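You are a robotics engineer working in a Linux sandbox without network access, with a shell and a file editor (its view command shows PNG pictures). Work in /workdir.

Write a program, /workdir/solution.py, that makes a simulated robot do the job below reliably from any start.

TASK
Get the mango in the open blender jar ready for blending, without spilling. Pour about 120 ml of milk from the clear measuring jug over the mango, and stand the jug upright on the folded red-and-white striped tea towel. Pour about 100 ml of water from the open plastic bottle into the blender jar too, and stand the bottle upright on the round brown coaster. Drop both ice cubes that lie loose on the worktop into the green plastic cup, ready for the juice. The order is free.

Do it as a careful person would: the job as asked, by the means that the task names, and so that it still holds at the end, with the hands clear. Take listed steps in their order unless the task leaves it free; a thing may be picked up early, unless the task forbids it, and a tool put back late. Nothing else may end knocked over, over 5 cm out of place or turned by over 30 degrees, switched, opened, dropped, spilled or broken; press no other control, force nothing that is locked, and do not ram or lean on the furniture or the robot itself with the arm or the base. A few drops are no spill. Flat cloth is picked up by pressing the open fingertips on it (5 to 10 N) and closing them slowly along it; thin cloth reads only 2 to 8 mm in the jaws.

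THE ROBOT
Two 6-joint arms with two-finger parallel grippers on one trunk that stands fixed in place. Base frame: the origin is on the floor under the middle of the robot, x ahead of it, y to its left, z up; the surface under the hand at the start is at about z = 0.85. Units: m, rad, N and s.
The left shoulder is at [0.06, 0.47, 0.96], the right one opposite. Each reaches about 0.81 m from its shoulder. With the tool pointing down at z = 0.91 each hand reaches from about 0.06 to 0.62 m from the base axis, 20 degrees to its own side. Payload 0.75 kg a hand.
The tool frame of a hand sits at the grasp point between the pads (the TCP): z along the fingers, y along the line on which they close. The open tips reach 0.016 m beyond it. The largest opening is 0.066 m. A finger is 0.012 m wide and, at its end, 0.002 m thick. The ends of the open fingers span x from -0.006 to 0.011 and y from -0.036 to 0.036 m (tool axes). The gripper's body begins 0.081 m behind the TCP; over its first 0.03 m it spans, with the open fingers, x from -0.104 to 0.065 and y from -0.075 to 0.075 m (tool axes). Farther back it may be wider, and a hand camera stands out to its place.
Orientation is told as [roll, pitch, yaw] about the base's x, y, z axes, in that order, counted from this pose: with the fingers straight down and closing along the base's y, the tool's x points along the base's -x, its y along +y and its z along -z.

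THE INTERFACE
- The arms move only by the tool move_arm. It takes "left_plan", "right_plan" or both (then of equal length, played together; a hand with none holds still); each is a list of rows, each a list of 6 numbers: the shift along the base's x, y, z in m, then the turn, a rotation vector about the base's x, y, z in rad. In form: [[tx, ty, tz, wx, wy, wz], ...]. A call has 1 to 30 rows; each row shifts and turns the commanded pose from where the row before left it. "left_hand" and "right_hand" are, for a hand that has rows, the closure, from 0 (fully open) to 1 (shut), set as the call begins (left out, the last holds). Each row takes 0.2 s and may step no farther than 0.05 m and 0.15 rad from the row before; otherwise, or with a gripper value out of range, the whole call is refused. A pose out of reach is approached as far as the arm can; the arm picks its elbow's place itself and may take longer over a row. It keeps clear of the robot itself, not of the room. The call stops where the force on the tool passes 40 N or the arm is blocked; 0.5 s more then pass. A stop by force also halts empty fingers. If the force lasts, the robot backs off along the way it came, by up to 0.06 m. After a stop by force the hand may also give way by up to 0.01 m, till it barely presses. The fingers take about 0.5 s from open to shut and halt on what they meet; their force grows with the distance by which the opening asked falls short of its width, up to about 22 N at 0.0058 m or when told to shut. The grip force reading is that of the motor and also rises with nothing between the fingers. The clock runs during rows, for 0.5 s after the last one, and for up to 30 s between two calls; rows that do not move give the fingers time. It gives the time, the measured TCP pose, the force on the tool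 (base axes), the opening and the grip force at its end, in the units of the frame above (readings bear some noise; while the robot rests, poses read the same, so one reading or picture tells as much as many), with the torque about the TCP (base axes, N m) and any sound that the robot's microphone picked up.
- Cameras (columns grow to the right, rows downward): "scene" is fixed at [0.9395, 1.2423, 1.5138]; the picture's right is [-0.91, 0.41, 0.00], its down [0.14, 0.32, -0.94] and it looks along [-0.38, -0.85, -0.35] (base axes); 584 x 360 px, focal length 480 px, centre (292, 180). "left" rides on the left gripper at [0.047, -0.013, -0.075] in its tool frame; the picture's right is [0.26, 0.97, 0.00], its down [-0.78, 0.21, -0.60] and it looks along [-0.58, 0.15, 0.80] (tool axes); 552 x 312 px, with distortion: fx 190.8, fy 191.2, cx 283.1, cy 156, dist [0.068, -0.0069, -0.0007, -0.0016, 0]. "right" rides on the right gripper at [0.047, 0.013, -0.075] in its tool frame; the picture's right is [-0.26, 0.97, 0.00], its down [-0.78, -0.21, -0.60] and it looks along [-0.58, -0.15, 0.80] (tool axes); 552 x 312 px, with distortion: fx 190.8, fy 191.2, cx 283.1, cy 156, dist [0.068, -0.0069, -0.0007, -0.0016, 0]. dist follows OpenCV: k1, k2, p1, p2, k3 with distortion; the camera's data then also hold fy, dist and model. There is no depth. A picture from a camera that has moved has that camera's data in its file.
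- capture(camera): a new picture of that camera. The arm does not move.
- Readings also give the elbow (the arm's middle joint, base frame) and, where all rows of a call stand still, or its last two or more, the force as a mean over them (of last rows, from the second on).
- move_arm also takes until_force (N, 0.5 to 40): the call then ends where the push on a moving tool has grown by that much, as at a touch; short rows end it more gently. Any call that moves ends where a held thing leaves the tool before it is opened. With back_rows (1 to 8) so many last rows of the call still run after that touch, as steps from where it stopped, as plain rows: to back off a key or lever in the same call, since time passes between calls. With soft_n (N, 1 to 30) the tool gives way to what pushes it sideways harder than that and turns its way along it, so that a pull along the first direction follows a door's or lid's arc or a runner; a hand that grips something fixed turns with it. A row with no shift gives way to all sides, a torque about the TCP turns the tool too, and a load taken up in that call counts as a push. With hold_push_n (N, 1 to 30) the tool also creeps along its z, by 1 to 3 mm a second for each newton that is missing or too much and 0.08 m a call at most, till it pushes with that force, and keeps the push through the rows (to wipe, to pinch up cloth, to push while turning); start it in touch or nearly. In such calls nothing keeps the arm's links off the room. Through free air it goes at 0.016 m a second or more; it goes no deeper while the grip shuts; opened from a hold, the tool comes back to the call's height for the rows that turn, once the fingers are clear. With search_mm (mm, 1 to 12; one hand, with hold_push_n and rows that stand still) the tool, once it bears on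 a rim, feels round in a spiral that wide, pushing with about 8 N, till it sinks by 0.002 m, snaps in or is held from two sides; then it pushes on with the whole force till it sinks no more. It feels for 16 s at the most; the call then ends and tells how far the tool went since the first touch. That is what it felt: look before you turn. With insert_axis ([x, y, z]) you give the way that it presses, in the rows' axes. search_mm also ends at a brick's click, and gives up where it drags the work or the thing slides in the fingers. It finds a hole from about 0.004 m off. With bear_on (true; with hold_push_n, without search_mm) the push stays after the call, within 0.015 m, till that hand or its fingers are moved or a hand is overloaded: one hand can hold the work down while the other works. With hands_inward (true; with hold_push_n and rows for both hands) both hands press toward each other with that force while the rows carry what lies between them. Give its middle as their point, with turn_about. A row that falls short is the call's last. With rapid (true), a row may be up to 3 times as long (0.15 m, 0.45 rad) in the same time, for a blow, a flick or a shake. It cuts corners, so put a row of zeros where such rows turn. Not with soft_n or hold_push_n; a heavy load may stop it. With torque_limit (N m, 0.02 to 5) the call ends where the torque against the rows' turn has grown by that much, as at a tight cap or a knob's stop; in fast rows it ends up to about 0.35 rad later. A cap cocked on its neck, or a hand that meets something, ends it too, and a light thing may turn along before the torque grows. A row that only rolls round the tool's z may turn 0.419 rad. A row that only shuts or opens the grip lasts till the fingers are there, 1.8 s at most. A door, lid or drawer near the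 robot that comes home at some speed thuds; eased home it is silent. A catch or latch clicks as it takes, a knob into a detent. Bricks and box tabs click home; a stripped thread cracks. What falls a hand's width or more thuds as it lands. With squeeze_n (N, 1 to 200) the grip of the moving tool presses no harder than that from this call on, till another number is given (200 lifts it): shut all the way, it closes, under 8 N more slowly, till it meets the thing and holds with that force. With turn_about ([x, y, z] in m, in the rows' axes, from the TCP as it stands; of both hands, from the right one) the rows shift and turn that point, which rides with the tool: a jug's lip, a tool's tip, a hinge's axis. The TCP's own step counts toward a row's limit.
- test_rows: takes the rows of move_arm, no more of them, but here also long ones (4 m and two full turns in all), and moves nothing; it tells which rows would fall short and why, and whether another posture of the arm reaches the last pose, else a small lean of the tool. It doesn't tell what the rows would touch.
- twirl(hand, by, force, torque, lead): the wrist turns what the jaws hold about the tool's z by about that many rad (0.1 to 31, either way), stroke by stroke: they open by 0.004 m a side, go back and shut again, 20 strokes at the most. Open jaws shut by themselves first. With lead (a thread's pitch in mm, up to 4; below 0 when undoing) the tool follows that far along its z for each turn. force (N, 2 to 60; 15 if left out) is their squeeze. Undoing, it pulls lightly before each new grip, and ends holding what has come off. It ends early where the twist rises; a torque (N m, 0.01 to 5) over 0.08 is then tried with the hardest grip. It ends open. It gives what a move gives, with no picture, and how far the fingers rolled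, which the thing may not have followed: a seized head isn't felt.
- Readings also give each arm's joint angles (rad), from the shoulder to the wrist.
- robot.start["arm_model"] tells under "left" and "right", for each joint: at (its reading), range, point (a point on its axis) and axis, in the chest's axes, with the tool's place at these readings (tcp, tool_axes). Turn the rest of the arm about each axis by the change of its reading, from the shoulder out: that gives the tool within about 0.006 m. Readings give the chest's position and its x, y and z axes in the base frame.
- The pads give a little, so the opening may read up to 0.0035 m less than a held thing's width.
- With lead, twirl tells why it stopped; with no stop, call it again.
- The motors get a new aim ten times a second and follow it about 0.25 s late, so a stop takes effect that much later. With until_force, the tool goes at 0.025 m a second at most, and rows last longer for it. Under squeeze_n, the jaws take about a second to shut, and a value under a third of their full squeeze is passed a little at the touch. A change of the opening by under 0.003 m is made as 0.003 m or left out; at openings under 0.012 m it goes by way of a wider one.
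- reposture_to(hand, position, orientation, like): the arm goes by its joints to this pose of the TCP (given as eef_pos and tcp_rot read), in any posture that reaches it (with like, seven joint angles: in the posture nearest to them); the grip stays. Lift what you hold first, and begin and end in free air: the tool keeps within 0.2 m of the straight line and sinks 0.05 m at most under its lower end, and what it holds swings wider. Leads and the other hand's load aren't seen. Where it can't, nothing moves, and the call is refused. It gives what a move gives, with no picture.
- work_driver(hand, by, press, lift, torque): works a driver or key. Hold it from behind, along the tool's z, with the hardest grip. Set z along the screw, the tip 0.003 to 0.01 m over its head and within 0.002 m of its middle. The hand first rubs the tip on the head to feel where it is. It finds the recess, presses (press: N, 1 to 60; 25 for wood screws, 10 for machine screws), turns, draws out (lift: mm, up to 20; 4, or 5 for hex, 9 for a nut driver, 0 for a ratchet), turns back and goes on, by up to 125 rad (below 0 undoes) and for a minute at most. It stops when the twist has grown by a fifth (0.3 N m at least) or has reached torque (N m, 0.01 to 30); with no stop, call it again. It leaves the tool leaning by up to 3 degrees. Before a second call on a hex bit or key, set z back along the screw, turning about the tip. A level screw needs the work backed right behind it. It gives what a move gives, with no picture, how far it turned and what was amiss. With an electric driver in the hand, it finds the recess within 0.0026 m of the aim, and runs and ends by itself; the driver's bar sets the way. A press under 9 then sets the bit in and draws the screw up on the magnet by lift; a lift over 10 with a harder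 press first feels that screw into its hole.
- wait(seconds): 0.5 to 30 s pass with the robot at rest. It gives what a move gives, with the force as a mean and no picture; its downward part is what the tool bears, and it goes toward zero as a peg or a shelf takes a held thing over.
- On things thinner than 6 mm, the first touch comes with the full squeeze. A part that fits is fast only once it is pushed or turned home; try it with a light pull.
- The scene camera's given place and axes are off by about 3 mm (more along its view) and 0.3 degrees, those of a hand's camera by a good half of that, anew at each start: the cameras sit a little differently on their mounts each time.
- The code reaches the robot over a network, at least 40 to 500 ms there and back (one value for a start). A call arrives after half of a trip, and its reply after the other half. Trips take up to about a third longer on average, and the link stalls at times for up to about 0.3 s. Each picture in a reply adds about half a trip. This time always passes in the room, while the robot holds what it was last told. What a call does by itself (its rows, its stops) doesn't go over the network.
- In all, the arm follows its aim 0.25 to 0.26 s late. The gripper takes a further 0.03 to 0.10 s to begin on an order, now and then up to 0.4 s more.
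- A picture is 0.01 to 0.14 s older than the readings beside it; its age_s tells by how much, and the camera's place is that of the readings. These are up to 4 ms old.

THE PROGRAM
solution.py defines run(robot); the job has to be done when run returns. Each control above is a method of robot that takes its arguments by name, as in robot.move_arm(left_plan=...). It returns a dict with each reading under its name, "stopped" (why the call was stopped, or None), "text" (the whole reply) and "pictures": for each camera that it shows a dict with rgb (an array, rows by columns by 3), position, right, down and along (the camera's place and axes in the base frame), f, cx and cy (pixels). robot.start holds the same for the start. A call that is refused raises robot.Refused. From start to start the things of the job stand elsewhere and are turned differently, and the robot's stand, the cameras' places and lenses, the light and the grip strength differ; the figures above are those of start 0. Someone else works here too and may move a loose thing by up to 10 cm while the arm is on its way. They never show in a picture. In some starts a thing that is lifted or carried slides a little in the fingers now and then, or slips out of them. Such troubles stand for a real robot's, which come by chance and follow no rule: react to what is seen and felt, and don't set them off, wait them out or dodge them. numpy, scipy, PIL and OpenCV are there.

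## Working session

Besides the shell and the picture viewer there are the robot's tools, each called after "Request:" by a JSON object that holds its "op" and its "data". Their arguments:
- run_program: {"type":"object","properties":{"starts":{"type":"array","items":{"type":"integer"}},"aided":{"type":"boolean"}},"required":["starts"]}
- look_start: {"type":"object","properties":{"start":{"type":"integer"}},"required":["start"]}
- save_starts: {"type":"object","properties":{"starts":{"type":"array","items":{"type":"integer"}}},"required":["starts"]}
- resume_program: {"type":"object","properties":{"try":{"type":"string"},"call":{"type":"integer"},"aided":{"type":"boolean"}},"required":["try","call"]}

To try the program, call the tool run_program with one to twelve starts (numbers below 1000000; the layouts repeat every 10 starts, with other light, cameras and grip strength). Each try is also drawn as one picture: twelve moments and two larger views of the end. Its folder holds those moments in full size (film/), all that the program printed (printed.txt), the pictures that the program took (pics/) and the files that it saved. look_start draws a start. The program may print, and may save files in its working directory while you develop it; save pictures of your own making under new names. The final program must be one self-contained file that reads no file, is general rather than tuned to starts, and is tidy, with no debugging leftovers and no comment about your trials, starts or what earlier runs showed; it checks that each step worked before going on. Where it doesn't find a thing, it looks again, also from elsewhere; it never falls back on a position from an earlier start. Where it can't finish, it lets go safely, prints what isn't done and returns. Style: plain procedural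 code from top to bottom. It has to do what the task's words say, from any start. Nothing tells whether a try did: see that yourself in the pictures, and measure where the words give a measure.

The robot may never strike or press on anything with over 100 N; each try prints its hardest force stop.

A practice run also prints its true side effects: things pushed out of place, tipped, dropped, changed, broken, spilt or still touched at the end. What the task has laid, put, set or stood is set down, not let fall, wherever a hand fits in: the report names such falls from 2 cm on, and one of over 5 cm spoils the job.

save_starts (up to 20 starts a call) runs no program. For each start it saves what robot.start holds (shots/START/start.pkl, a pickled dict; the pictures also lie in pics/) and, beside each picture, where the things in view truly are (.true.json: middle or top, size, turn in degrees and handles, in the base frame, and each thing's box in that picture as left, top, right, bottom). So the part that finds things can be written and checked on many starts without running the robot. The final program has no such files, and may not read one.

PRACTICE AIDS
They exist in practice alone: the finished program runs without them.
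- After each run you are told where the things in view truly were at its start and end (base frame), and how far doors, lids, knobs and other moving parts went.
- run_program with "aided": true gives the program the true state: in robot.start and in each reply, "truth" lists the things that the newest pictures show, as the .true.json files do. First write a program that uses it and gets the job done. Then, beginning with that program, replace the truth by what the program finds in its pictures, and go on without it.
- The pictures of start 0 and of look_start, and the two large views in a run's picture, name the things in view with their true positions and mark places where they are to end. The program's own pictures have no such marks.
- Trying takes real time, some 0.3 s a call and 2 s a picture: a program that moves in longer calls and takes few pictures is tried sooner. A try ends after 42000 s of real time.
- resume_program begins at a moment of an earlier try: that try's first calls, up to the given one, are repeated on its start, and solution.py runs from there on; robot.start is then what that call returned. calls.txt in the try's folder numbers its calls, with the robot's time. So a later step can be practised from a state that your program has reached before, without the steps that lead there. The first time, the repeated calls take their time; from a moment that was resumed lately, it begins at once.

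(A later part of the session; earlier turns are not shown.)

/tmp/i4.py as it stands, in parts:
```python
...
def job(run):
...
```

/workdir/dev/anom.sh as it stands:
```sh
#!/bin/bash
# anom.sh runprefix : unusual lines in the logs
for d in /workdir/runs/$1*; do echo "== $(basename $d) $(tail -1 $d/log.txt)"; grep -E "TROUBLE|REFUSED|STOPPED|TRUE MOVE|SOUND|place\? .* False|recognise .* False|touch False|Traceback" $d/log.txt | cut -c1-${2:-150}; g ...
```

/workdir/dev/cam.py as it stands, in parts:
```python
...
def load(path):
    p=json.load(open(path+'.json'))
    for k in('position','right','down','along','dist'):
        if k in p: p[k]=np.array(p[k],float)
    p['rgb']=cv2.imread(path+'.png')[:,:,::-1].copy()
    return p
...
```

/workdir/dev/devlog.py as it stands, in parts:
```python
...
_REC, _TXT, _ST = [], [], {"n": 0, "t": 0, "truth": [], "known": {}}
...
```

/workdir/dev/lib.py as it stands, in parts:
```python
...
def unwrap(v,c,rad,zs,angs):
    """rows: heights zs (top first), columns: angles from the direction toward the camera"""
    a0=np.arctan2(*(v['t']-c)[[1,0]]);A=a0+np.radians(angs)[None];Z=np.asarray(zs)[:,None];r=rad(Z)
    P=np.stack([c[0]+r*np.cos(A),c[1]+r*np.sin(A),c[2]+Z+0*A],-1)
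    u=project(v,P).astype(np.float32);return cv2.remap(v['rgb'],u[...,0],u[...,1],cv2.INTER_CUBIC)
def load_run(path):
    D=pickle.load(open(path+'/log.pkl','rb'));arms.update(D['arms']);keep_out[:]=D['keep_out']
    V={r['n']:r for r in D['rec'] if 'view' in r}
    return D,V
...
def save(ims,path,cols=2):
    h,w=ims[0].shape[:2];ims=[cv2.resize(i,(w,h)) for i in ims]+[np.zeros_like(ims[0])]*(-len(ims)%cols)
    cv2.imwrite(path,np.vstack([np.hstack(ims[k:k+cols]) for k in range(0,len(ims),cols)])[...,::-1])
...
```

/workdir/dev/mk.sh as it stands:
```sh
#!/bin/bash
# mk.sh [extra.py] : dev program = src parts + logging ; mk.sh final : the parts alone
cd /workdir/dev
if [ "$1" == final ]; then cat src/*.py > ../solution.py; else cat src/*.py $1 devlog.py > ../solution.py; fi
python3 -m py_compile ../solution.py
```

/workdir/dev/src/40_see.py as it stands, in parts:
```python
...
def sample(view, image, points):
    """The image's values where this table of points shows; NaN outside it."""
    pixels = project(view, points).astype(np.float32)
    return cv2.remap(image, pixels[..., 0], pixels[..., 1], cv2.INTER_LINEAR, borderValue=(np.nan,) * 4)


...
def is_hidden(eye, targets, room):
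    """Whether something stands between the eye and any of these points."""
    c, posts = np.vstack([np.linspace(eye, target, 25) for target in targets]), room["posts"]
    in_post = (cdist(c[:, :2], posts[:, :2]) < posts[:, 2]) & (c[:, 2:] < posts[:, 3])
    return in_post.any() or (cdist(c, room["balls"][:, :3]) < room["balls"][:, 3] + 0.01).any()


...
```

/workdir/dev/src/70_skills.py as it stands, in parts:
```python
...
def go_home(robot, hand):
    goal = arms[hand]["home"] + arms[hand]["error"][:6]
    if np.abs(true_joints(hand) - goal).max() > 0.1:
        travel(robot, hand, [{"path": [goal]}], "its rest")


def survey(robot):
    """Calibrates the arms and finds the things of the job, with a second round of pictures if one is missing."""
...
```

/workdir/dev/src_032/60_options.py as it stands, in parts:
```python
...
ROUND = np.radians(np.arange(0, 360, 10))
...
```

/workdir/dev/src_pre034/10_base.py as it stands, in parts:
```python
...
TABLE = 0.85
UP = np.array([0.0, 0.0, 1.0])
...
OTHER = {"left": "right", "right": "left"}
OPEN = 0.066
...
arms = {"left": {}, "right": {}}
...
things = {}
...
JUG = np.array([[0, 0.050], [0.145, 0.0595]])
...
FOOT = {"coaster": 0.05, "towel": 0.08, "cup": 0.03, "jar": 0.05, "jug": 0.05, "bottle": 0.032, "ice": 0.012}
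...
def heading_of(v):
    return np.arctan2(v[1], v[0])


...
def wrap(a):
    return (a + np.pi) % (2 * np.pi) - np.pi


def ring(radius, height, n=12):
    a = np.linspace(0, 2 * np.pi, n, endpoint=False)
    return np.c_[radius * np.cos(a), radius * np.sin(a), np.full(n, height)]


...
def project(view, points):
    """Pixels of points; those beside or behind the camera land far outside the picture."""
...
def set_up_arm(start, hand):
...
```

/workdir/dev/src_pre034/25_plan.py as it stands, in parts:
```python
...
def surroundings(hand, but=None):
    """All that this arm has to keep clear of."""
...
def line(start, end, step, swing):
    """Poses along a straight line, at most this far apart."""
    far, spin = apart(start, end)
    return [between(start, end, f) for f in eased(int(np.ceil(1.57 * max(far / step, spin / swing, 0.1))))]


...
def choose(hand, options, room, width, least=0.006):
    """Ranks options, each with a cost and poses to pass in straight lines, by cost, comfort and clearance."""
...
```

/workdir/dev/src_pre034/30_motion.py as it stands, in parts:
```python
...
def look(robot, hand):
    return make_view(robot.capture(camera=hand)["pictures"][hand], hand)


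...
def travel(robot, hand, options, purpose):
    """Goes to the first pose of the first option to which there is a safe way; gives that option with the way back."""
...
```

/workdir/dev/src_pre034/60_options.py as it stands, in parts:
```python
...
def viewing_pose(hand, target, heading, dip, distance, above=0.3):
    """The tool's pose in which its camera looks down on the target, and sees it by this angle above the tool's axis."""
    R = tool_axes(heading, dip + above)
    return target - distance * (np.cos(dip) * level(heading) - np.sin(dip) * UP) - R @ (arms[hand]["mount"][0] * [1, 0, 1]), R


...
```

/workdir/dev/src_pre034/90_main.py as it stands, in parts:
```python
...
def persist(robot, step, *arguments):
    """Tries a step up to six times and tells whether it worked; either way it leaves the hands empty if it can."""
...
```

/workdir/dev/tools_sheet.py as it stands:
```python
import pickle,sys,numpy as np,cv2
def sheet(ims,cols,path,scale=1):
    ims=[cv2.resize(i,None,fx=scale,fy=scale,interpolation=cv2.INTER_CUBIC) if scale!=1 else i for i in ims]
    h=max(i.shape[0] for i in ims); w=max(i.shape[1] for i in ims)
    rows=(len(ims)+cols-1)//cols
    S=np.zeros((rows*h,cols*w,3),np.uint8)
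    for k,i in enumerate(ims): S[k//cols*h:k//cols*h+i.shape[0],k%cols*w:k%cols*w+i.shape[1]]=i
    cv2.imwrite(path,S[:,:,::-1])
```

```bash
cd /workdir/dev; cat > probe_vol.py <<'EOF'


# ---- DEV: low views of the vessels before and after pouring; odd starts pour the milk first
_serve0, _seen = serve, set()
def _low(robot, hand, name, tag):
    at, earlier = things[name]["at"], []
    for k in range(3):
        room, options = surroundings(hand, name), []
        for heading, dip, distance, above in product(ROUND, (12, 20, 28, 36), (0.16, 0.2, 0.25), (0.15, 0.35)):
            p, R = viewing_pose(hand, at + (0.02 if name == "jug" else 0.07) * UP, heading, np.radians(dip), distance, above)
            eye = p + R @ arms[hand]["mount"][0]
            if not is_hidden(eye, at + ring(FOOT[name], 0.005, 6), room) and p[2] > TABLE + 0.05 and (p + R @ [-0.104, 0, -0.12])[2] > TABLE + 0.035:
                options.append({"cost": 0.04 * dip + 10 * distance + 15 * sum(max(0.1 - np.linalg.norm(eye - v["t"]), 0) for v in earlier), "poses": [(p, R)]})
        with suppress(Trouble):
            travel(robot, hand, choose(hand, options, surroundings(hand), OPEN, 0.02), "LOW " + name + " " + tag)
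            earlier.append(look(robot, hand)); _REC[-1]["low"] = (name, tag)
def serve(robot, job, others):
    if job["vessel"] not in _seen:
        _seen.add(job["vessel"]); go_home(robot, OTHER[job["hand"]]); _low(robot, job["hand"], job["vessel"], "before")
    _serve0(robot, job, others)
    _low(robot, job["hand"], job["vessel"], "after")
EOF
./mk.sh probe_vol.py && echo ok
```

```text
ok
```

Request:
{"op": "run_program", "data": {"starts": [40,42,44,25], "aided": true}}

```text
start 40: the program ran to its end; ended at 465 s after 321 calls; force stops 0; side effects: none; picture: runs/034_start40/film.png
truly, at the start (base frame, m): measuring jug middle [0.304, -0.139, 0.922], turned 98.0 degrees; blender jar middle [0.48, 0.076, 0.966], turned -90.0 degrees; folded tea towel middle [0.611, -0.185, 0.858], turned 92.0 degrees; water bottle middle [0.462, 0.243, 0.956], turned 5.0 degrees; coaster middle [0.423, 0.491, 0.853], turned 80.0 degrees; plastic cup middle [0.305, 0.044, 0.9], turned 18.0 degrees; ice cube middle [0.285, 0.258, 0.861], turned 46.0 degrees; tea strainer middle [0.35, -0.4, 0.874], turned -90.0 degrees; drinking glass middle [0.55, -0.5, 0.912], turned -30.0 degrees; drinking glass middle [0.54, -0.37, 0.912], turned -50.0 degrees; spoon middle [0.29, 0.8, 0.859], turned -90.0 degrees; mango middle [0.618, 0.448, 0.883], turned -28.0 degrees; mango piece middle [0.485, 0.12, 0.989], turned -16.0 degrees; mango piece middle [0.456, 0.115, 0.952], turned -101.0 degrees
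truly, at the end (base frame, m): measuring jug middle [0.595, -0.178, 0.939], turned 150.0 degrees; blender jar middle [0.48, 0.076, 0.966], turned -90.0 degrees; folded tea towel middle [0.616, -0.187, 0.858], turned 94.0 degrees; water bottle middle [0.421, 0.494, 0.962], turned -58.0 degrees; coaster middle [0.423, 0.491, 0.853], turned 79.0 degrees; ice cube middle [0.302, 0.034, 0.887], turned -145.0 degrees; plastic cup middle [0.305, 0.044, 0.9], turned 18.0 degrees; tea strainer middle [0.35, -0.4, 0.874], turned -90.0 degrees; drinking glass middle [0.55, -0.5, 0.912], turned -30.0 degrees; drinking glass middle [0.54, -0.37, 0.912], turned -50.0 degrees; mango middle [0.618, 0.448, 0.883], turned -28.0 degrees; mango piece middle [0.485, 0.12, 0.989], turned -15.0 degrees
truly, parts that move: blender speed dial turns from 0 (shut) to 120 (open) degrees: 0 at the start, 0 to 0 on the way, 0 at the end; drive coupling turns from 0 (shut) to 360 (open) degrees: -0 at the start, -0 to -0 on the way, -0 at the end; pulse button slides from 0 (shut) to 3 (open) mm: -0 at the start, -0 to -0 on the way, -0 at the end; top counter drawer slides from 0 (shut) to 475 (open) mm: 0 at the start, 0 to 0 on the way, 0 at the end; safety pin slides from 0 (shut) to 5 (open) mm: -0 at the start, -0 to -0 on the way, -0 at the end; left counter cupboard door turns from 0 (shut) to 108 (open) degrees: 0 at the start, 0 to 0 on the way, 0 at the end
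Poured 99 ml of water.
Poured 118 ml of milk.
Done.

start 42: the program ran to its end; ended at 449 s after 338 calls; force stops 0; side effects: none; picture: runs/034_start42/film.png
truly, at the start (base frame, m): measuring jug middle [0.317, -0.246, 0.922], turned 158.0 degrees; blender jar middle [0.48, -0.024, 0.966], turned -90.0 degrees; folded tea towel middle [0.563, -0.227, 0.858], turned 100.0 degrees; water bottle middle [0.422, 0.174, 0.956], turned 18.0 degrees; coaster middle [0.334, 0.359, 0.853], turned -72.0 degrees; plastic cup middle [0.352, -0.067, 0.9], turned 172.0 degrees; tea strainer middle [0.35, -0.5, 0.874], turned -90.0 degrees; drinking glass middle [0.54, -0.47, 0.912], turned -50.0 degrees; spoon middle [0.29, 0.7, 0.859], turned -90.0 degrees; drinking glass middle [0.55, -0.6, 0.912], turned -30.0 degrees; mango middle [0.618, 0.348, 0.883], turned -28.0 degrees
truly, at the end (base frame, m): measuring jug middle [0.552, -0.234, 0.939], turned 164.0 degrees; blender jar middle [0.48, -0.024, 0.966], turned -90.0 degrees; folded tea towel middle [0.576, -0.219, 0.858], turned 102.0 degrees; water bottle middle [0.332, 0.357, 0.962], turned 44.0 degrees; coaster middle [0.334, 0.359, 0.853], turned -72.0 degrees; plastic cup middle [0.351, -0.066, 0.9], turned 172.0 degrees; tea strainer middle [0.35, -0.5, 0.874], turned -90.0 degrees; drinking glass middle [0.54, -0.47, 0.912], turned -50.0 degrees; drinking glass middle [0.55, -0.6, 0.912], turned -30.0 degrees; mango middle [0.618, 0.348, 0.883], turned -28.0 degrees
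truly, parts that move: blender speed dial turns from 0 (shut) to 120 (open) degrees: 0 at the start, 0 to 0 on the way, 0 at the end; drive coupling turns from 0 (shut) to 360 (open) degrees: -0 at the start, -0 to -0 on the way, -0 at the end; pulse button slides from 0 (shut) to 3 (open) mm: -0 at the start, -0 to -0 on the way, -0 at the end; left counter cupboard door turns from 0 (shut) to 108 (open) degrees: 0 at the start, 0 to 0 on the way, 0 at the end
Poured 107 ml of water.
Poured 120 ml of milk.
Done.

start 44: the program ran to its end; ended at 527 s after 339 calls; force stops 0; side effects: none; picture: runs/034_start44/film.png
truly, at the start (base frame, m): measuring jug middle [0.358, -0.237, 0.922], turned 97.0 degrees; blender jar middle [0.53, -0.024, 0.966], turned -90.0 degrees; folded tea towel middle [0.583, -0.259, 0.858], turned 158.0 degrees; water bottle middle [0.446, 0.186, 0.956], turned 44.0 degrees; coaster middle [0.377, 0.353, 0.853], turned 87.0 degrees; plastic cup middle [0.334, -0.065, 0.9], turned 106.0 degrees; ice cube middle [0.293, 0.191, 0.861], turned 111.0 degrees; tea strainer middle [0.4, -0.5, 0.874], turned -90.0 degrees; spoon middle [0.34, 0.7, 0.859], turned -90.0 degrees; drinking glass middle [0.59, -0.47, 0.912], turned -50.0 degrees; drinking glass middle [0.6, -0.6, 0.912], turned -30.0 degrees
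truly, at the end (base frame, m): measuring jug middle [0.564, -0.245, 0.939], turned 172.0 degrees; blender jar middle [0.53, -0.024, 0.966], turned -90.0 degrees; folded tea towel middle [0.59, -0.262, 0.858], turned 159.0 degrees; water bottle middle [0.379, 0.357, 0.962], turned 133.0 degrees; coaster middle [0.377, 0.353, 0.853], turned 87.0 degrees; plastic cup middle [0.332, -0.067, 0.9], turned 106.0 degrees; tea strainer middle [0.4, -0.5, 0.874], turned -90.0 degrees; drinking glass middle [0.59, -0.47, 0.912], turned -50.0 degrees; drinking glass middle [0.6, -0.6, 0.912], turned -30.0 degrees
truly, parts that move: blender speed dial turns from 0 (shut) to 120 (open) degrees: 0 at the start, 0 to 0 on the way, 0 at the end; pulse button slides from 0 (shut) to 3 (open) mm: -0 at the start, -0 to -0 on the way, -0 at the end; drive coupling turns from 0 (shut) to 360 (open) degrees: -0 at the start, -0 to -0 on the way, -0 at the end; safety pin slides from 0 (shut) to 5 (open) mm: -0 at the start, -0 to -0 on the way, -0 at the end; top counter drawer slides from 0 (shut) to 475 (open) mm: 0 at the start, 0 to 0 on the way, 0 at the end; right counter cupboard door turns from 0 (shut) to 108 (open) degrees: 0 at the start, 0 to 0 on the way, 0 at the end; left counter cupboard door turns from 0 (shut) to 108 (open) degrees: 0 at the start, 0 to 0 on the way, 0 at the end
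Poured 97 ml of water.
Poured 119 ml of milk.
Done.

start 25: the program ran to its end; ended at 462 s after 338 calls; force stops 0; side effects: none; picture: runs/034_start25/film.png
truly, at the start (base frame, m): measuring jug middle [0.349, -0.271, 0.922], turned -40.0 degrees; blender jar middle [0.48, -0.024, 0.966], turned -90.0 degrees; folded tea towel middle [0.637, -0.223, 0.858], turned 90.0 degrees; water bottle middle [0.395, 0.132, 0.956], turned 179.0 degrees; coaster middle [0.383, 0.294, 0.853], turned 97.0 degrees; plastic cup middle [0.268, -0.092, 0.9], turned 55.0 degrees; ice cube middle [0.382, -0.035, 0.861], turned 164.0 degrees; tea strainer middle [0.35, -0.5, 0.874], turned -90.0 degrees; drinking glass middle [0.54, -0.47, 0.912], turned -50.0 degrees; spoon middle [0.29, 0.7, 0.859], turned -90.0 degrees; drinking glass middle [0.55, -0.6, 0.912], turned -30.0 degrees; mango middle [0.618, 0.348, 0.883], turned -28.0 degrees; mango middle [0.65, 0.427, 0.884], turned -20.0 degrees
truly, at the end (base frame, m): measuring jug middle [0.632, -0.244, 0.939], turned -107.0 degrees; blender jar middle [0.48, -0.024, 0.966], turned -90.0 degrees; folded tea towel middle [0.637, -0.22, 0.858], turned 89.0 degrees; water bottle middle [0.384, 0.296, 0.962], turned 169.0 degrees; coaster middle [0.383, 0.294, 0.853], turned 97.0 degrees; plastic cup middle [0.269, -0.093, 0.9], turned 56.0 degrees; tea strainer middle [0.35, -0.5, 0.874], turned -90.0 degrees; drinking glass middle [0.54, -0.47, 0.912], turned -50.0 degrees; spoon middle [0.29, 0.7, 0.859], turned -90.0 degrees; drinking glass middle [0.55, -0.6, 0.912], turned -30.0 degrees; mango middle [0.618, 0.348, 0.883], turned -28.0 degrees
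truly, parts that move: blender speed dial turns from 0 (shut) to 120 (open) degrees: 0 at the start, 0 to 0 on the way, 0 at the end; pulse button slides from 0 (shut) to 3 (open) mm: -0 at the start, -0 to -0 on the way, -0 at the end; drive coupling turns from 0 (shut) to 360 (open) degrees: -0 at the start, -0 to -0 on the way, -0 at the end; top counter drawer slides from 0 (shut) to 475 (open) mm: 0 at the start, 0 to 0 on the way, 0 at the end; left counter cupboard door turns from 0 (shut) to 108 (open) degrees: 0 at the start, 0 to 0 on the way, 0 at the end
Poured 107 ml of water.
Poured 116 ml of milk.
Done.
```

```bash
cd /workdir; export OMP_NUM_THREADS=1 OPENBLAS_NUM_THREADS=1; cp -r dev/src dev/src_034; dev/anom.sh 034; grep -h touch runs/034*/log.txt; cat > /tmp/v1.py <<'EOF'
exec(open('/workdir/dev/lib.py').read())
for kind in ('jug','bottle'):
  ims=[]
  for s in (40,42,44,25):
    D,V=load_run(f'/workdir/runs/034_start{s}')
    for tag in ('before','after'):
        R=[r for r in V.values() if r.get('low')==(kind,tag)]
        print(s,kind,tag,[r['n'] for r in R])
        if not R: ims.append(np.zeros((300,400,3),np.uint8));continue
        r=R[0];v=r['view'];at=r['things'][kind]['at']
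        u=project(v,at+(.02 if kind=='jug' else .08)*UP);z=3 if kind=='jug' else 2
        M=np.float32([[z,0,240-z*u[0]],[0,z,(150 if kind=='jug' else 200)-z*u[1]]]);ims.append(cv2.warpAffine(v['rgb'],M,(480,300 if kind=='jug' else 400),flags=cv2.INTER_CUBIC))
  save(ims,f'/tmp/v_{kind}.png',4)
EOF
python3 /tmp/v1.py
```

```text
== 034_start25 338  462.2 end cpu 56
181  253.4 REFUSED reposture_to it found no way there; nothing moved
52:0.0542 177:0.0096 284:0.0223 314:0.0223 
1:[0.382,-0.035,0.861] 12:[0.249,0.07,0.861] 294:[0.259,-0.097,0.865] 314:[0.374,-0.025,0.861] 324:[0.278,-0.093,0.87] 
== 034_start40 321  464.8 end cpu 51
 61   99.9 REFUSED reposture_to it found no way there; nothing moved
284  409.7 SOUND thud
55:0.0526 173:0.0082 273:0.0222 302:0.0222 
1:[0.285,0.258,0.861] 10:[0.246,0.216,0.861] 284:[0.308,0.037,0.865] 312:[0.302,0.034,0.887] 
== 034_start42 338  449.4 end cpu 51
272  361.6 recognise ice cube 2 1 False [err -16 53 25deg] of 0.46[err 5 -4 -5deg] 0.97[err -16 53 25deg] 0.96[err -52 -7 37deg] 0.85[err -51 56 44deg
58:0.055 172:0.0092 283:0.0223 315:0.0223 
4:[0.276,0.18,0.861] 10:[0.241,0.09,0.861] 293:[0.356,-0.071,0.865] 315:[0.275,0.183,0.861] 326:[0.34,-0.065,0.865] 333:[0.363,-0.068,0.865] 
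== 034_start44 339  527.1 end cpu 52
 61  105.6 REFUSED reposture_to it found no way there; nothing moved
177  282.0 TRUE MOVE measuring jug [0.358, -0.237, 0.922] 97.0 -> [0.358, -0.233, 0.923] 96.0 0
54:0.0544 177:0.0094 277:0.0223 316:0.0223 
1:[0.293,0.191,0.861] 12:[0.3,0.104,0.861] 291:[0.323,-0.065,0.865] 316:[0.287,0.192,0.863] 329:[0.341,-0.07,0.886] 
129  176.0 touch True 0.5 mm above plan [('1.0', [1])] [2. 1. 0.]
250  339.4 touch True 0.4 mm above plan [('3.9', [1])] [-20.  -2. -35.]
126  182.4 touch True 2.0 mm above plan [('0.9', [2])] [-9. -2. -1.]
241  343.1 touch True 7.5 mm above plan [('2.7', [0])] [-18. -14. -42.]
125  169.2 touch True 0.8 mm above plan [('1.1', [0])] [-8.  2.  0.]
247  326.3 touch True 0.6 mm above plan [('5.1', [3])] [-18.   1. -36.]
126  198.0 touch True -0.1 mm above plan [('2.0', [3])] [ 1. -1.  2.]
245  380.5 touch True 2.0 mm above plan [('3.4', [0])] [-19.   7. -38.]
40 jug before [156, 158, 161]
40 jug after [252, 255, 257]
42 jug before [152, 155, 157]
42 jug after [260, 263, 266]
44 jug before [154, 156, 162]
44 jug after [258, 261, 264]
25 jug before [158, 161, 167]
25 jug after [262, 265, 267]
40 bottle before [36, 40, 43]
40 bottle after [137, 141, 147]
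42 bottle before [38, 41, 47]
42 bottle after [136, 139, 146]
44 bottle before [36, 39, 42]
44 bottle after [137, 140, 147]
25 bottle before [36, 39, 42]
25 bottle after [140, 143, 149]
```

View /tmp/v_jug.png

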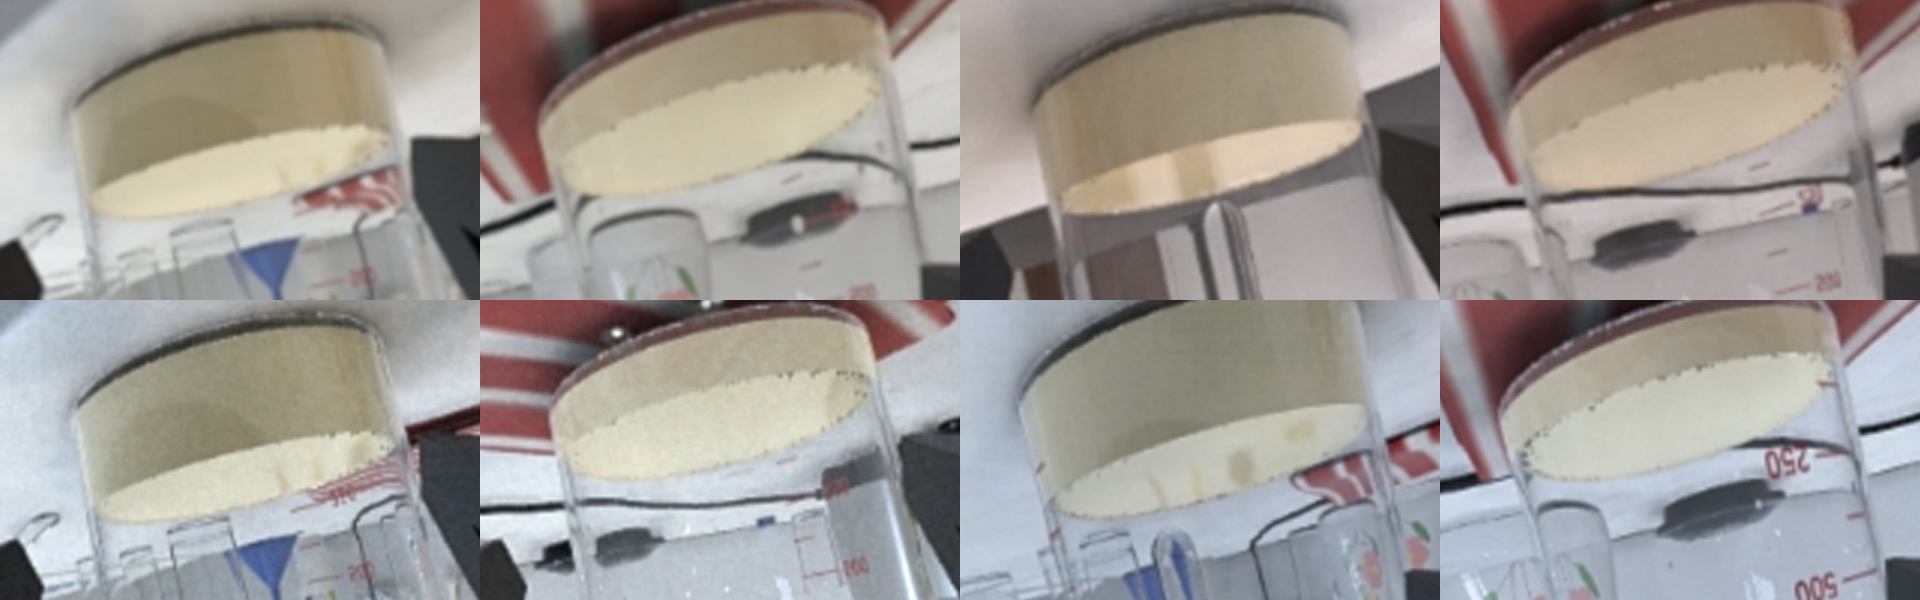

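View /tmp/v_bottle.png

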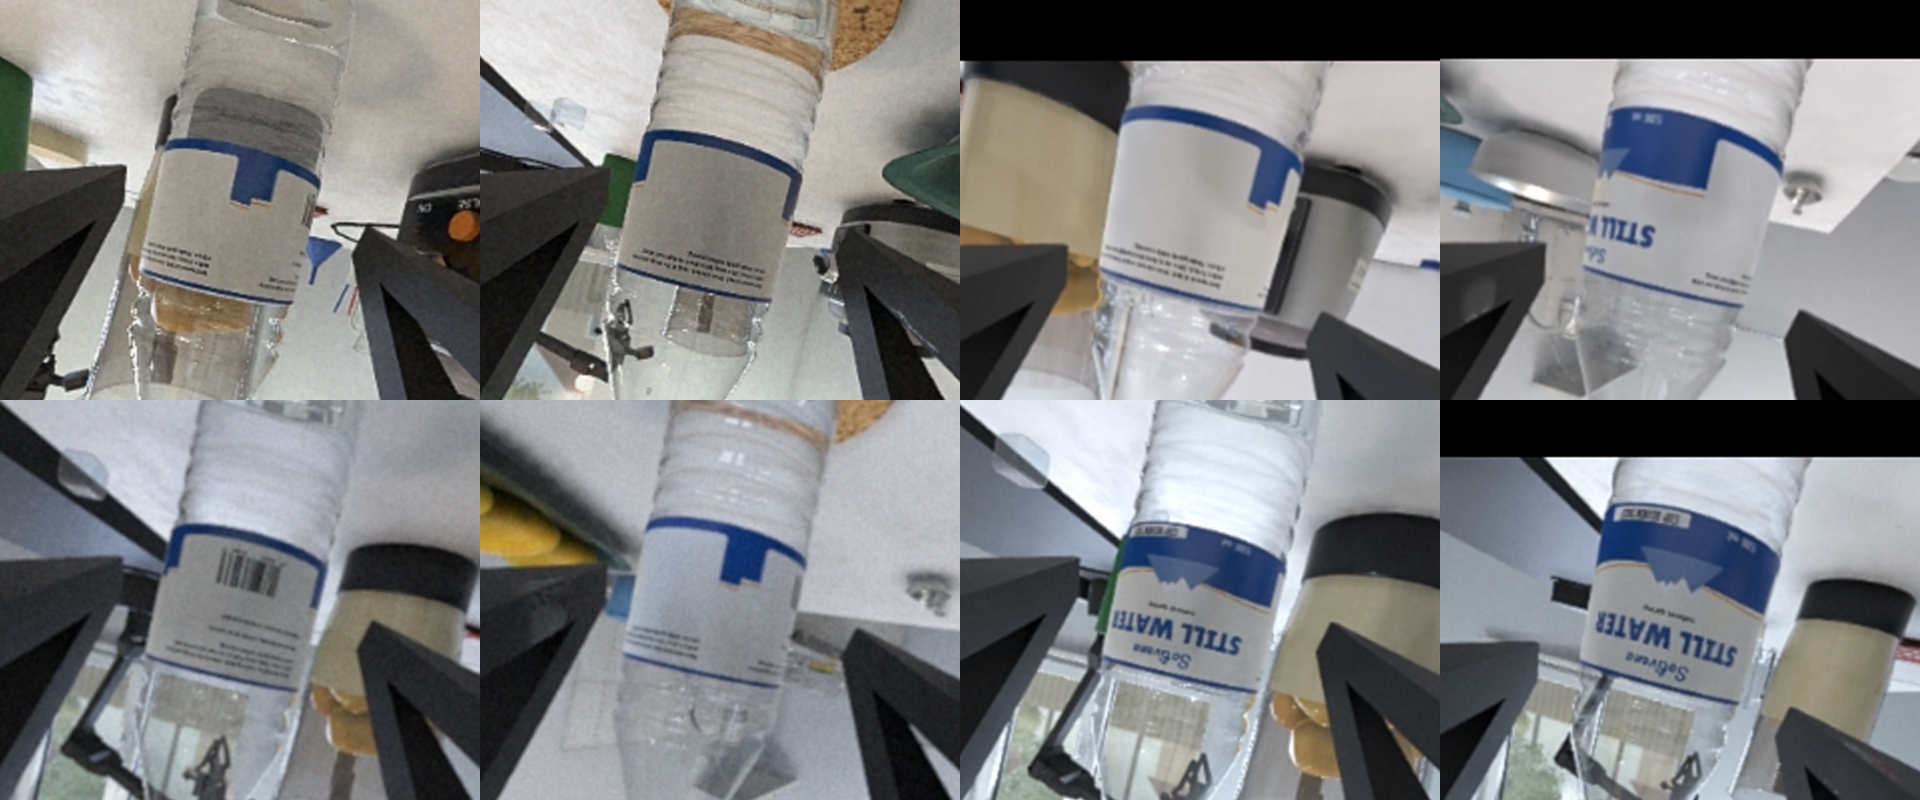

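```bash
cd /workdir; export OMP_NUM_THREADS=1 OPENBLAS_NUM_THREADS=1; cat > /tmp/v2.py <<'EOF'
exec(open('/workdir/dev/lib.py').read())
from scipy.optimize import minimize
ims=[]
def rin(z): return np.interp(z,*JUG.T)-.0025
def fitlevel(v,at):
    lab=cv2.cvtColor(cv2.GaussianBlur(v['rgb'],(0,0),.7).astype(np.float32)/255,cv2.COLOR_RGB2Lab)
    a0=heading_of(v['t']-at)
    def circ(c,z,a,dr=0): return c+np.c_[(rin(z)+dr)*np.cos(a0+a),(rin(z)+dr)*np.sin(a0+a),np.full(len(a),z)]
    near=np.linspace(-1,1,40);far=near+np.pi
    def S(P,ch): return np.nan_to_num(sample(v,lab,P[None])[0,:,ch])
    def score(x,e):
        c=at+x[:3]*.001;h=x[3]*.001
        s=np.mean(np.clip(S(circ(c,h,near)+e*UP,0)-S(circ(c,h,near)-e*UP,0),-10,10))/10
        s+=np.mean(np.clip(S(circ(c,h,far)-e*UP,2)-S(circ(c,h,far)+e*UP,2),-15,15))/15
        s+=np.mean(np.clip(S(circ(c,.004,near)+e*UP,0)-S(circ(c,.004,near)-e*UP,0),-15,15))/15
        for sg in (-1,1):
            a=np.array([sg*np.arccos(.049/np.linalg.norm((v['t']-c)[:2]))])
            s+=.5*np.mean([np.clip(S(circ(c,z,a,-e),2)-S(circ(c,z,a,e),2),-15,15) for z in np.linspace(.5*h+.003,h-.002,5)])/15
        return -s
    best=None;r=np.random.default_rng(0)
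    C=np.c_[r.normal(0,3,(1500,3)),r.uniform(12,45,1500)];sc=[score(x,.003) for x in C]
    for x in C[np.argsort(sc)[:4]]:
        for e in (.003,.0015,.0008): o=minimize(score,x,args=(e,),method='Nelder-Mead',options=dict(initial_simplex=x+np.r_[np.zeros((1,4)),np.eye(4)*1.5],xatol=.05,fatol=1e-3));x=o.x
        if best is None or o.fun<best.fun: best=o
    x=best.x;c=at+x[:3]*.001;u=project(v,c+.02*UP);z=3
    M=np.float32([[z,0,240-z*u[0]],[0,z,150-z*u[1]]]);im=cv2.warpAffine(v['rgb'],M,(480,300),flags=cv2.INTER_CUBIC)
    for P in (circ(c,x[3]*.001,np.linspace(0,6.28,40)),circ(c,.004,near[::2]*1.3)):
        for q in project(v,P): cv2.circle(im,tuple(int(round(t)) for t in M@[*q,1]),1,(255,0,255),-1)
    return x,-best.fun,im
for key in sorted(glob.glob('/workdir/runs/'+sys.argv[1]+'*')):
    D,V=load_run(key);H={}
    for tag in ('before','after'):
        H[tag]=[]
        for k,r in enumerate(r for r in V.values() if r.get('low')==('jug',tag)):
            x,sc,im=fitlevel(r['view'],r['things']['jug']['at']);print(key[-2:],tag,x.round(1),'%.2f'%sc);H[tag].append(x[3])
            if k==0: ims.append(im)
    a,b=np.median(H['before']),np.median(H['after'])
    print('==> ml %.0f'%((a-b)*np.pi*rin((a+b)/2000)**2*1000),open(key+'/printed.txt').read().replace('\n',' '))
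save(ims,'/tmp/v_fit.png',4)
EOF
python3 /tmp/v2.py 034;  for d in runs/034*; do grep "level " $d/log.txt | grep -E "'(9|10|11)\.[0-9]'" | awk '{printf "%s ", $4}'; echo; done
```

```text
25 before [ 0.1  1.5 -2.  29.2] 2.46
25 before [-2.5  0.4 -1.1 29. ] 2.20
25 before [ 0.2  1.  -4.8 31.4] 1.73
25 after [ 1.7  1.  -0.4 15.1] 2.35
25 after [ 2.2  0.2 -0.5 14.9] 2.29
25 after [ 0.1  0.8  1.  14.3] 2.18
==> ml 107 Poured 107 ml of water. Poured 116 ml of milk. Done. 
40 before [-3.4 -0.8  1.  29.1] 2.40
40 before [-5.9 -1.1  3.1 28.6] 2.19
40 before [-5.9 -3.3  4.  28.1] 2.27
40 after [-0.7 -0.   3.5 15.4] 2.20
40 after [ 1.1  1.2  3.  15.4] 1.89
40 after [-1.6  1.9  4.9 14.9] 1.92
==> ml 99 Poured 99 ml of water. Poured 118 ml of milk. Done. 
42 before [ 8.5 -4.5  0.6 29.8] 2.41
42 before [ 1.9 -4.3 -1.1 31.1] 2.20
42 before [ 0.8 -4.9  0.7 30.9] 1.75
42 after [ 1.7  2.4 -0.1 17.2] 2.21
42 after [-7.8  3.9  0.4 19.2] 2.04
42 after [ 0.8  3.4  0.2 16.8] 1.78
==> ml 104 Poured 107 ml of water. Poured 120 ml of milk. Done. 
44 before [-0.9 -1.3 -0.4 32.1] 2.51
44 before [-2.  -3.4 -0.7 32. ] 2.30
44 before [-3.6 -3.3 -0.3 31.5] 2.45
44 after [ 0.2 -1.2 -2.  18.2] 2.18
44 after [ 5.  -1.6 -2.3 18.2] 2.03
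44 after [ 2.  -2.4 -1.7 18.3] 1.76
==> ml 104 Poured 97 ml of water. Poured 119 ml of milk. Done. 
112.0 132.1 134.0 150.8 
113.8 132.3 135.2 152.2 
113.1 133.0 133.2 150.7 
112.6 131.1 130.7 148.2 
```

View /tmp/v_fit.png

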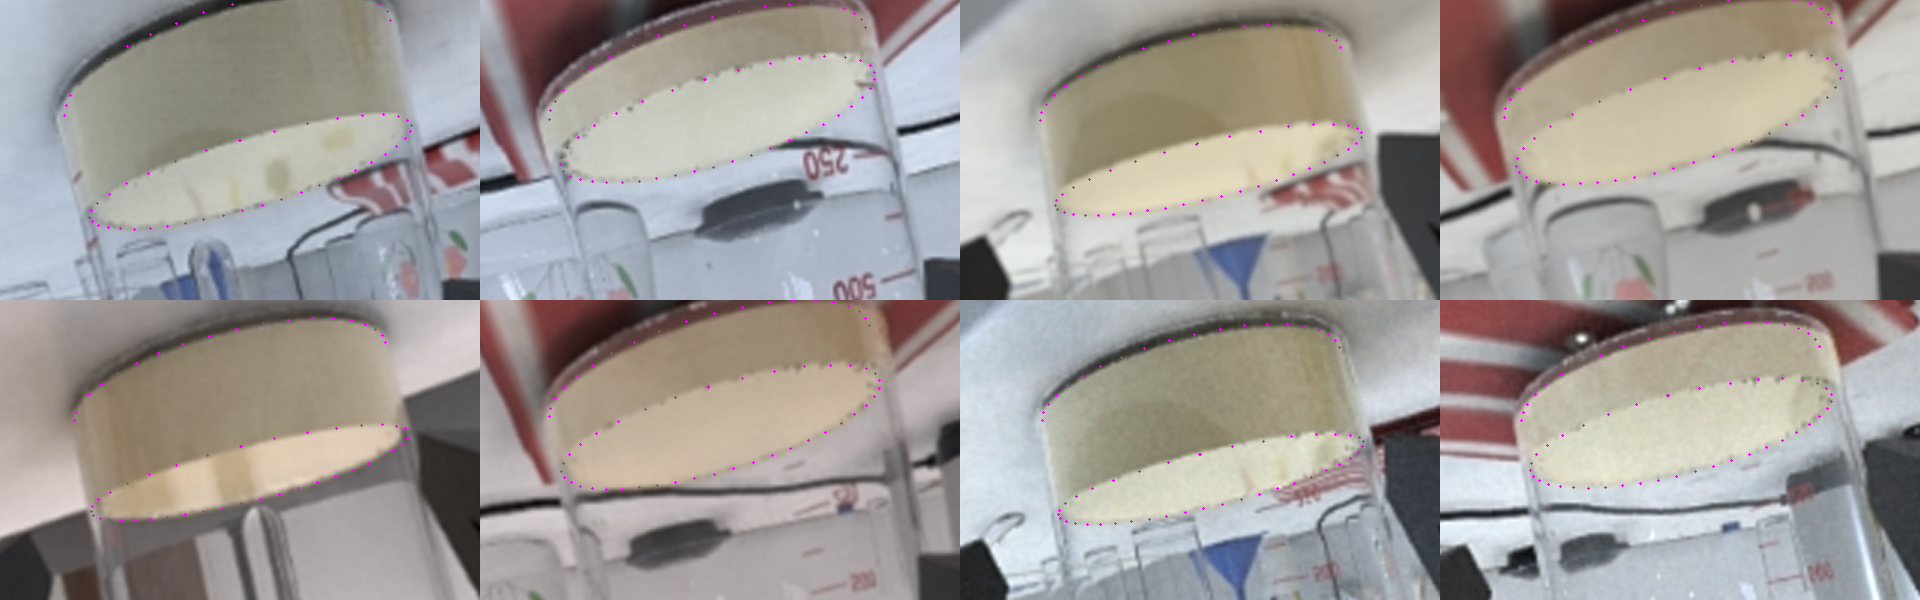

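```bash
cd /workdir; export OMP_NUM_THREADS=1 OPENBLAS_NUM_THREADS=1; python3 - <<'EOF'
s=open('/tmp/v2.py').read().split('for key in sorted')[0]
s+='''
import matplotlib; matplotlib.use('Agg'); import matplotlib.pyplot as plt
''' if False else ''
s+='''
zs=np.arange(.1,-.006,-.00025);out=[];F={}
for key in sorted(glob.glob('/workdir/runs/'+sys.argv[1]+'*')):
    D,V=load_run(key)
    for tag in ('before','after'):
        for k,r in enumerate(r for r in V.values() if r.get('low')==('jug',tag)):
            x,sc,im=fitlevel(r['view'],r['things']['jug']['at']);c=r['things']['jug']['at']+x[:3]*.001
            F[key[-2:],tag,k]=(r['view'],c,x[3],r['things']['jug']['heading'])
pickle.dump(F,open('/tmp/vf.pkl','wb'))
'''
open('/tmp/v3.py','w').write(s)
EOF
python3 /tmp/v3.py 034; cat > /tmp/v4.py <<'EOF'
exec(open('/workdir/dev/lib.py').read())
F=pickle.load(open('/tmp/vf.pkl','rb'));ims=[];ims2=[]
for key,(v,c,h,hd) in F.items():
    if key[2]==2: continue
    zs=np.arange(.04,-.004,-.0001)
    im=unwrap(v,c,lambda z:np.interp(z,*JUG.T)-.0025,zs,np.linspace(-40,40,110)).copy()
    for z in range(0,40,2):
        y=int((40-z)*10);cv2.line(im,(0,y),(14 if z%10==0 else 7,y),(255,0,255));cv2.line(im,(52,y),(58,y),(255,0,255))
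    cv2.putText(im,'%s %s'%(key[0],key[1][:3]),(20,14),0,.45,(255,0,0));ims.append(im)
    zs=np.arange(.13,.01,-.00025);a=np.degrees(hd+1.66-heading_of(v['t']-c))
    im=unwrap(v,c,lambda z:np.interp(z,*JUG.T),zs,a+np.linspace(-30,30,110)).copy()
    for z in range(10,130,5):
        y=int((130-z)*4);cv2.line(im,(0,y),(14 if z%50==0 else 7 if z%10==0 else 3,y),(255,0,255))
    cv2.putText(im,'%.0f'%np.degrees(wrap(np.radians(a))),(20,14),0,.45,(255,0,0));ims2.append(im)
cv2.imwrite('/tmp/v_un.png',np.vstack([np.hstack(ims),np.hstack(ims2)])[...,::-1])
EOF
python3 /tmp/v4.py
```

```text
(no output)
```

View /tmp/v_un.png

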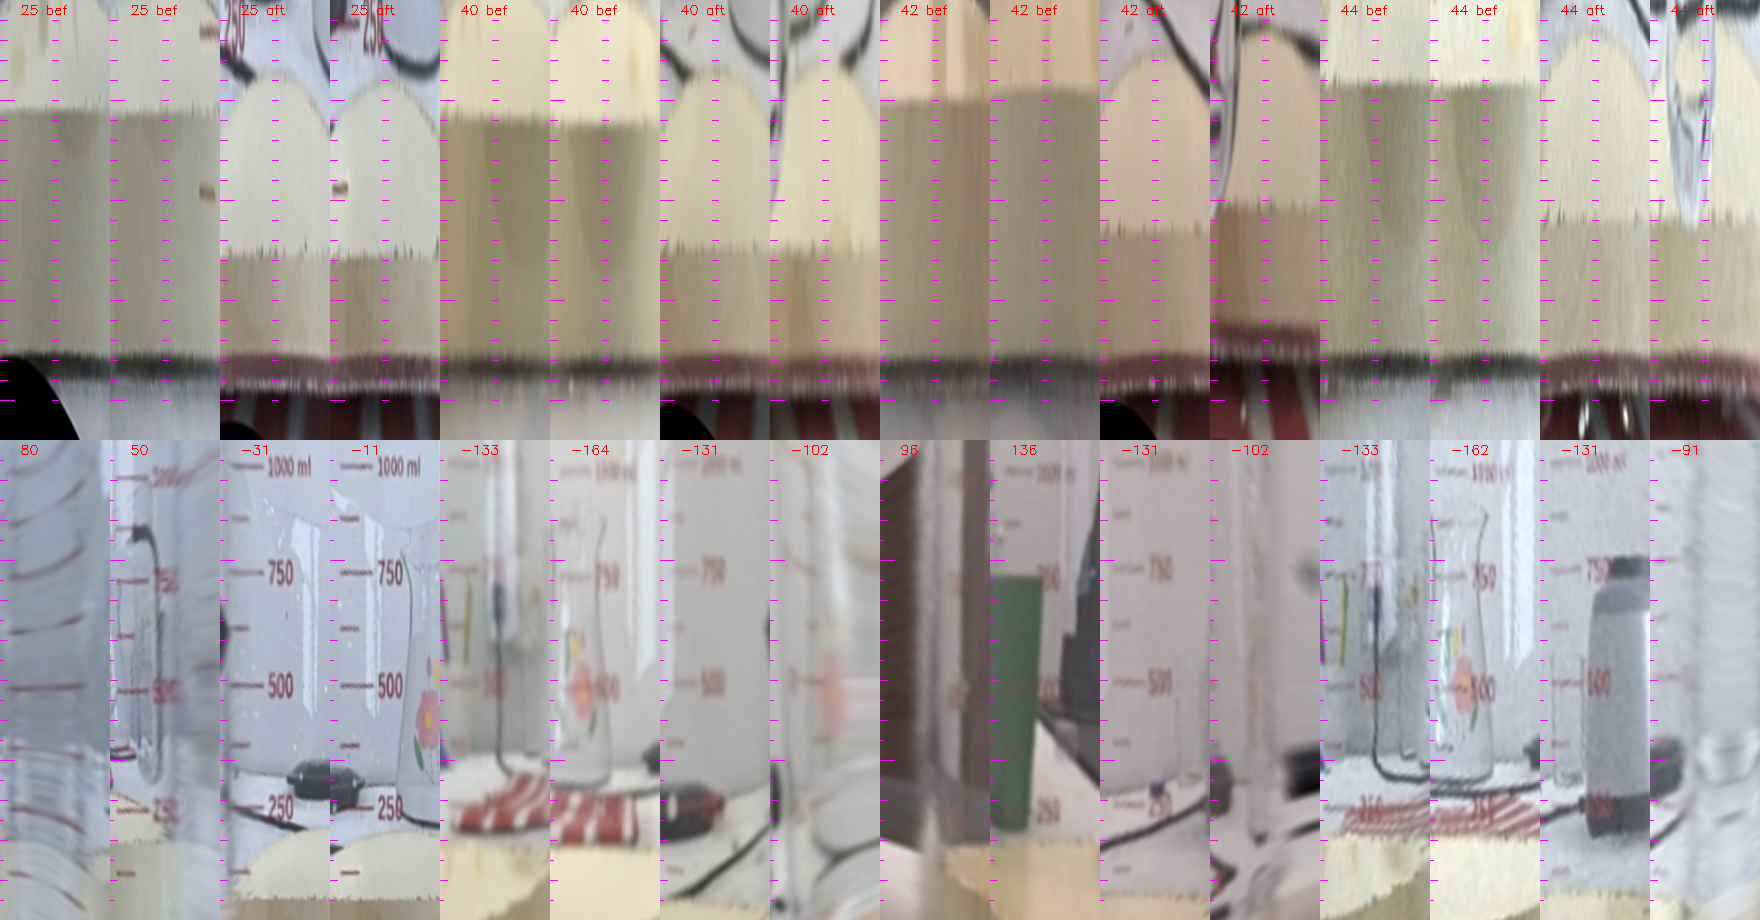

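```bash
cd /workdir/dev; cp /tmp/v3.py vol_fit.py; cp /tmp/v4.py vol_show.py; cat probe_vol.py > probe_vol2.py; cat >> probe_vol2.py <<'EOF'
def run(robot):
    for hand in arms:
        set_up_arm(robot.start, hand)
    survey(robot)
    job = {"liquid": "milk", "amount": 100, "vessel": "jug", "mat": "towel", "hand": "right", "poured": 0.0, "tipped fully": False, "stood": False}
    persist(robot, serve, job, 0.0)
    print(job)
EOF
./mk.sh probe_vol2.py
```

```text
(no output)
```

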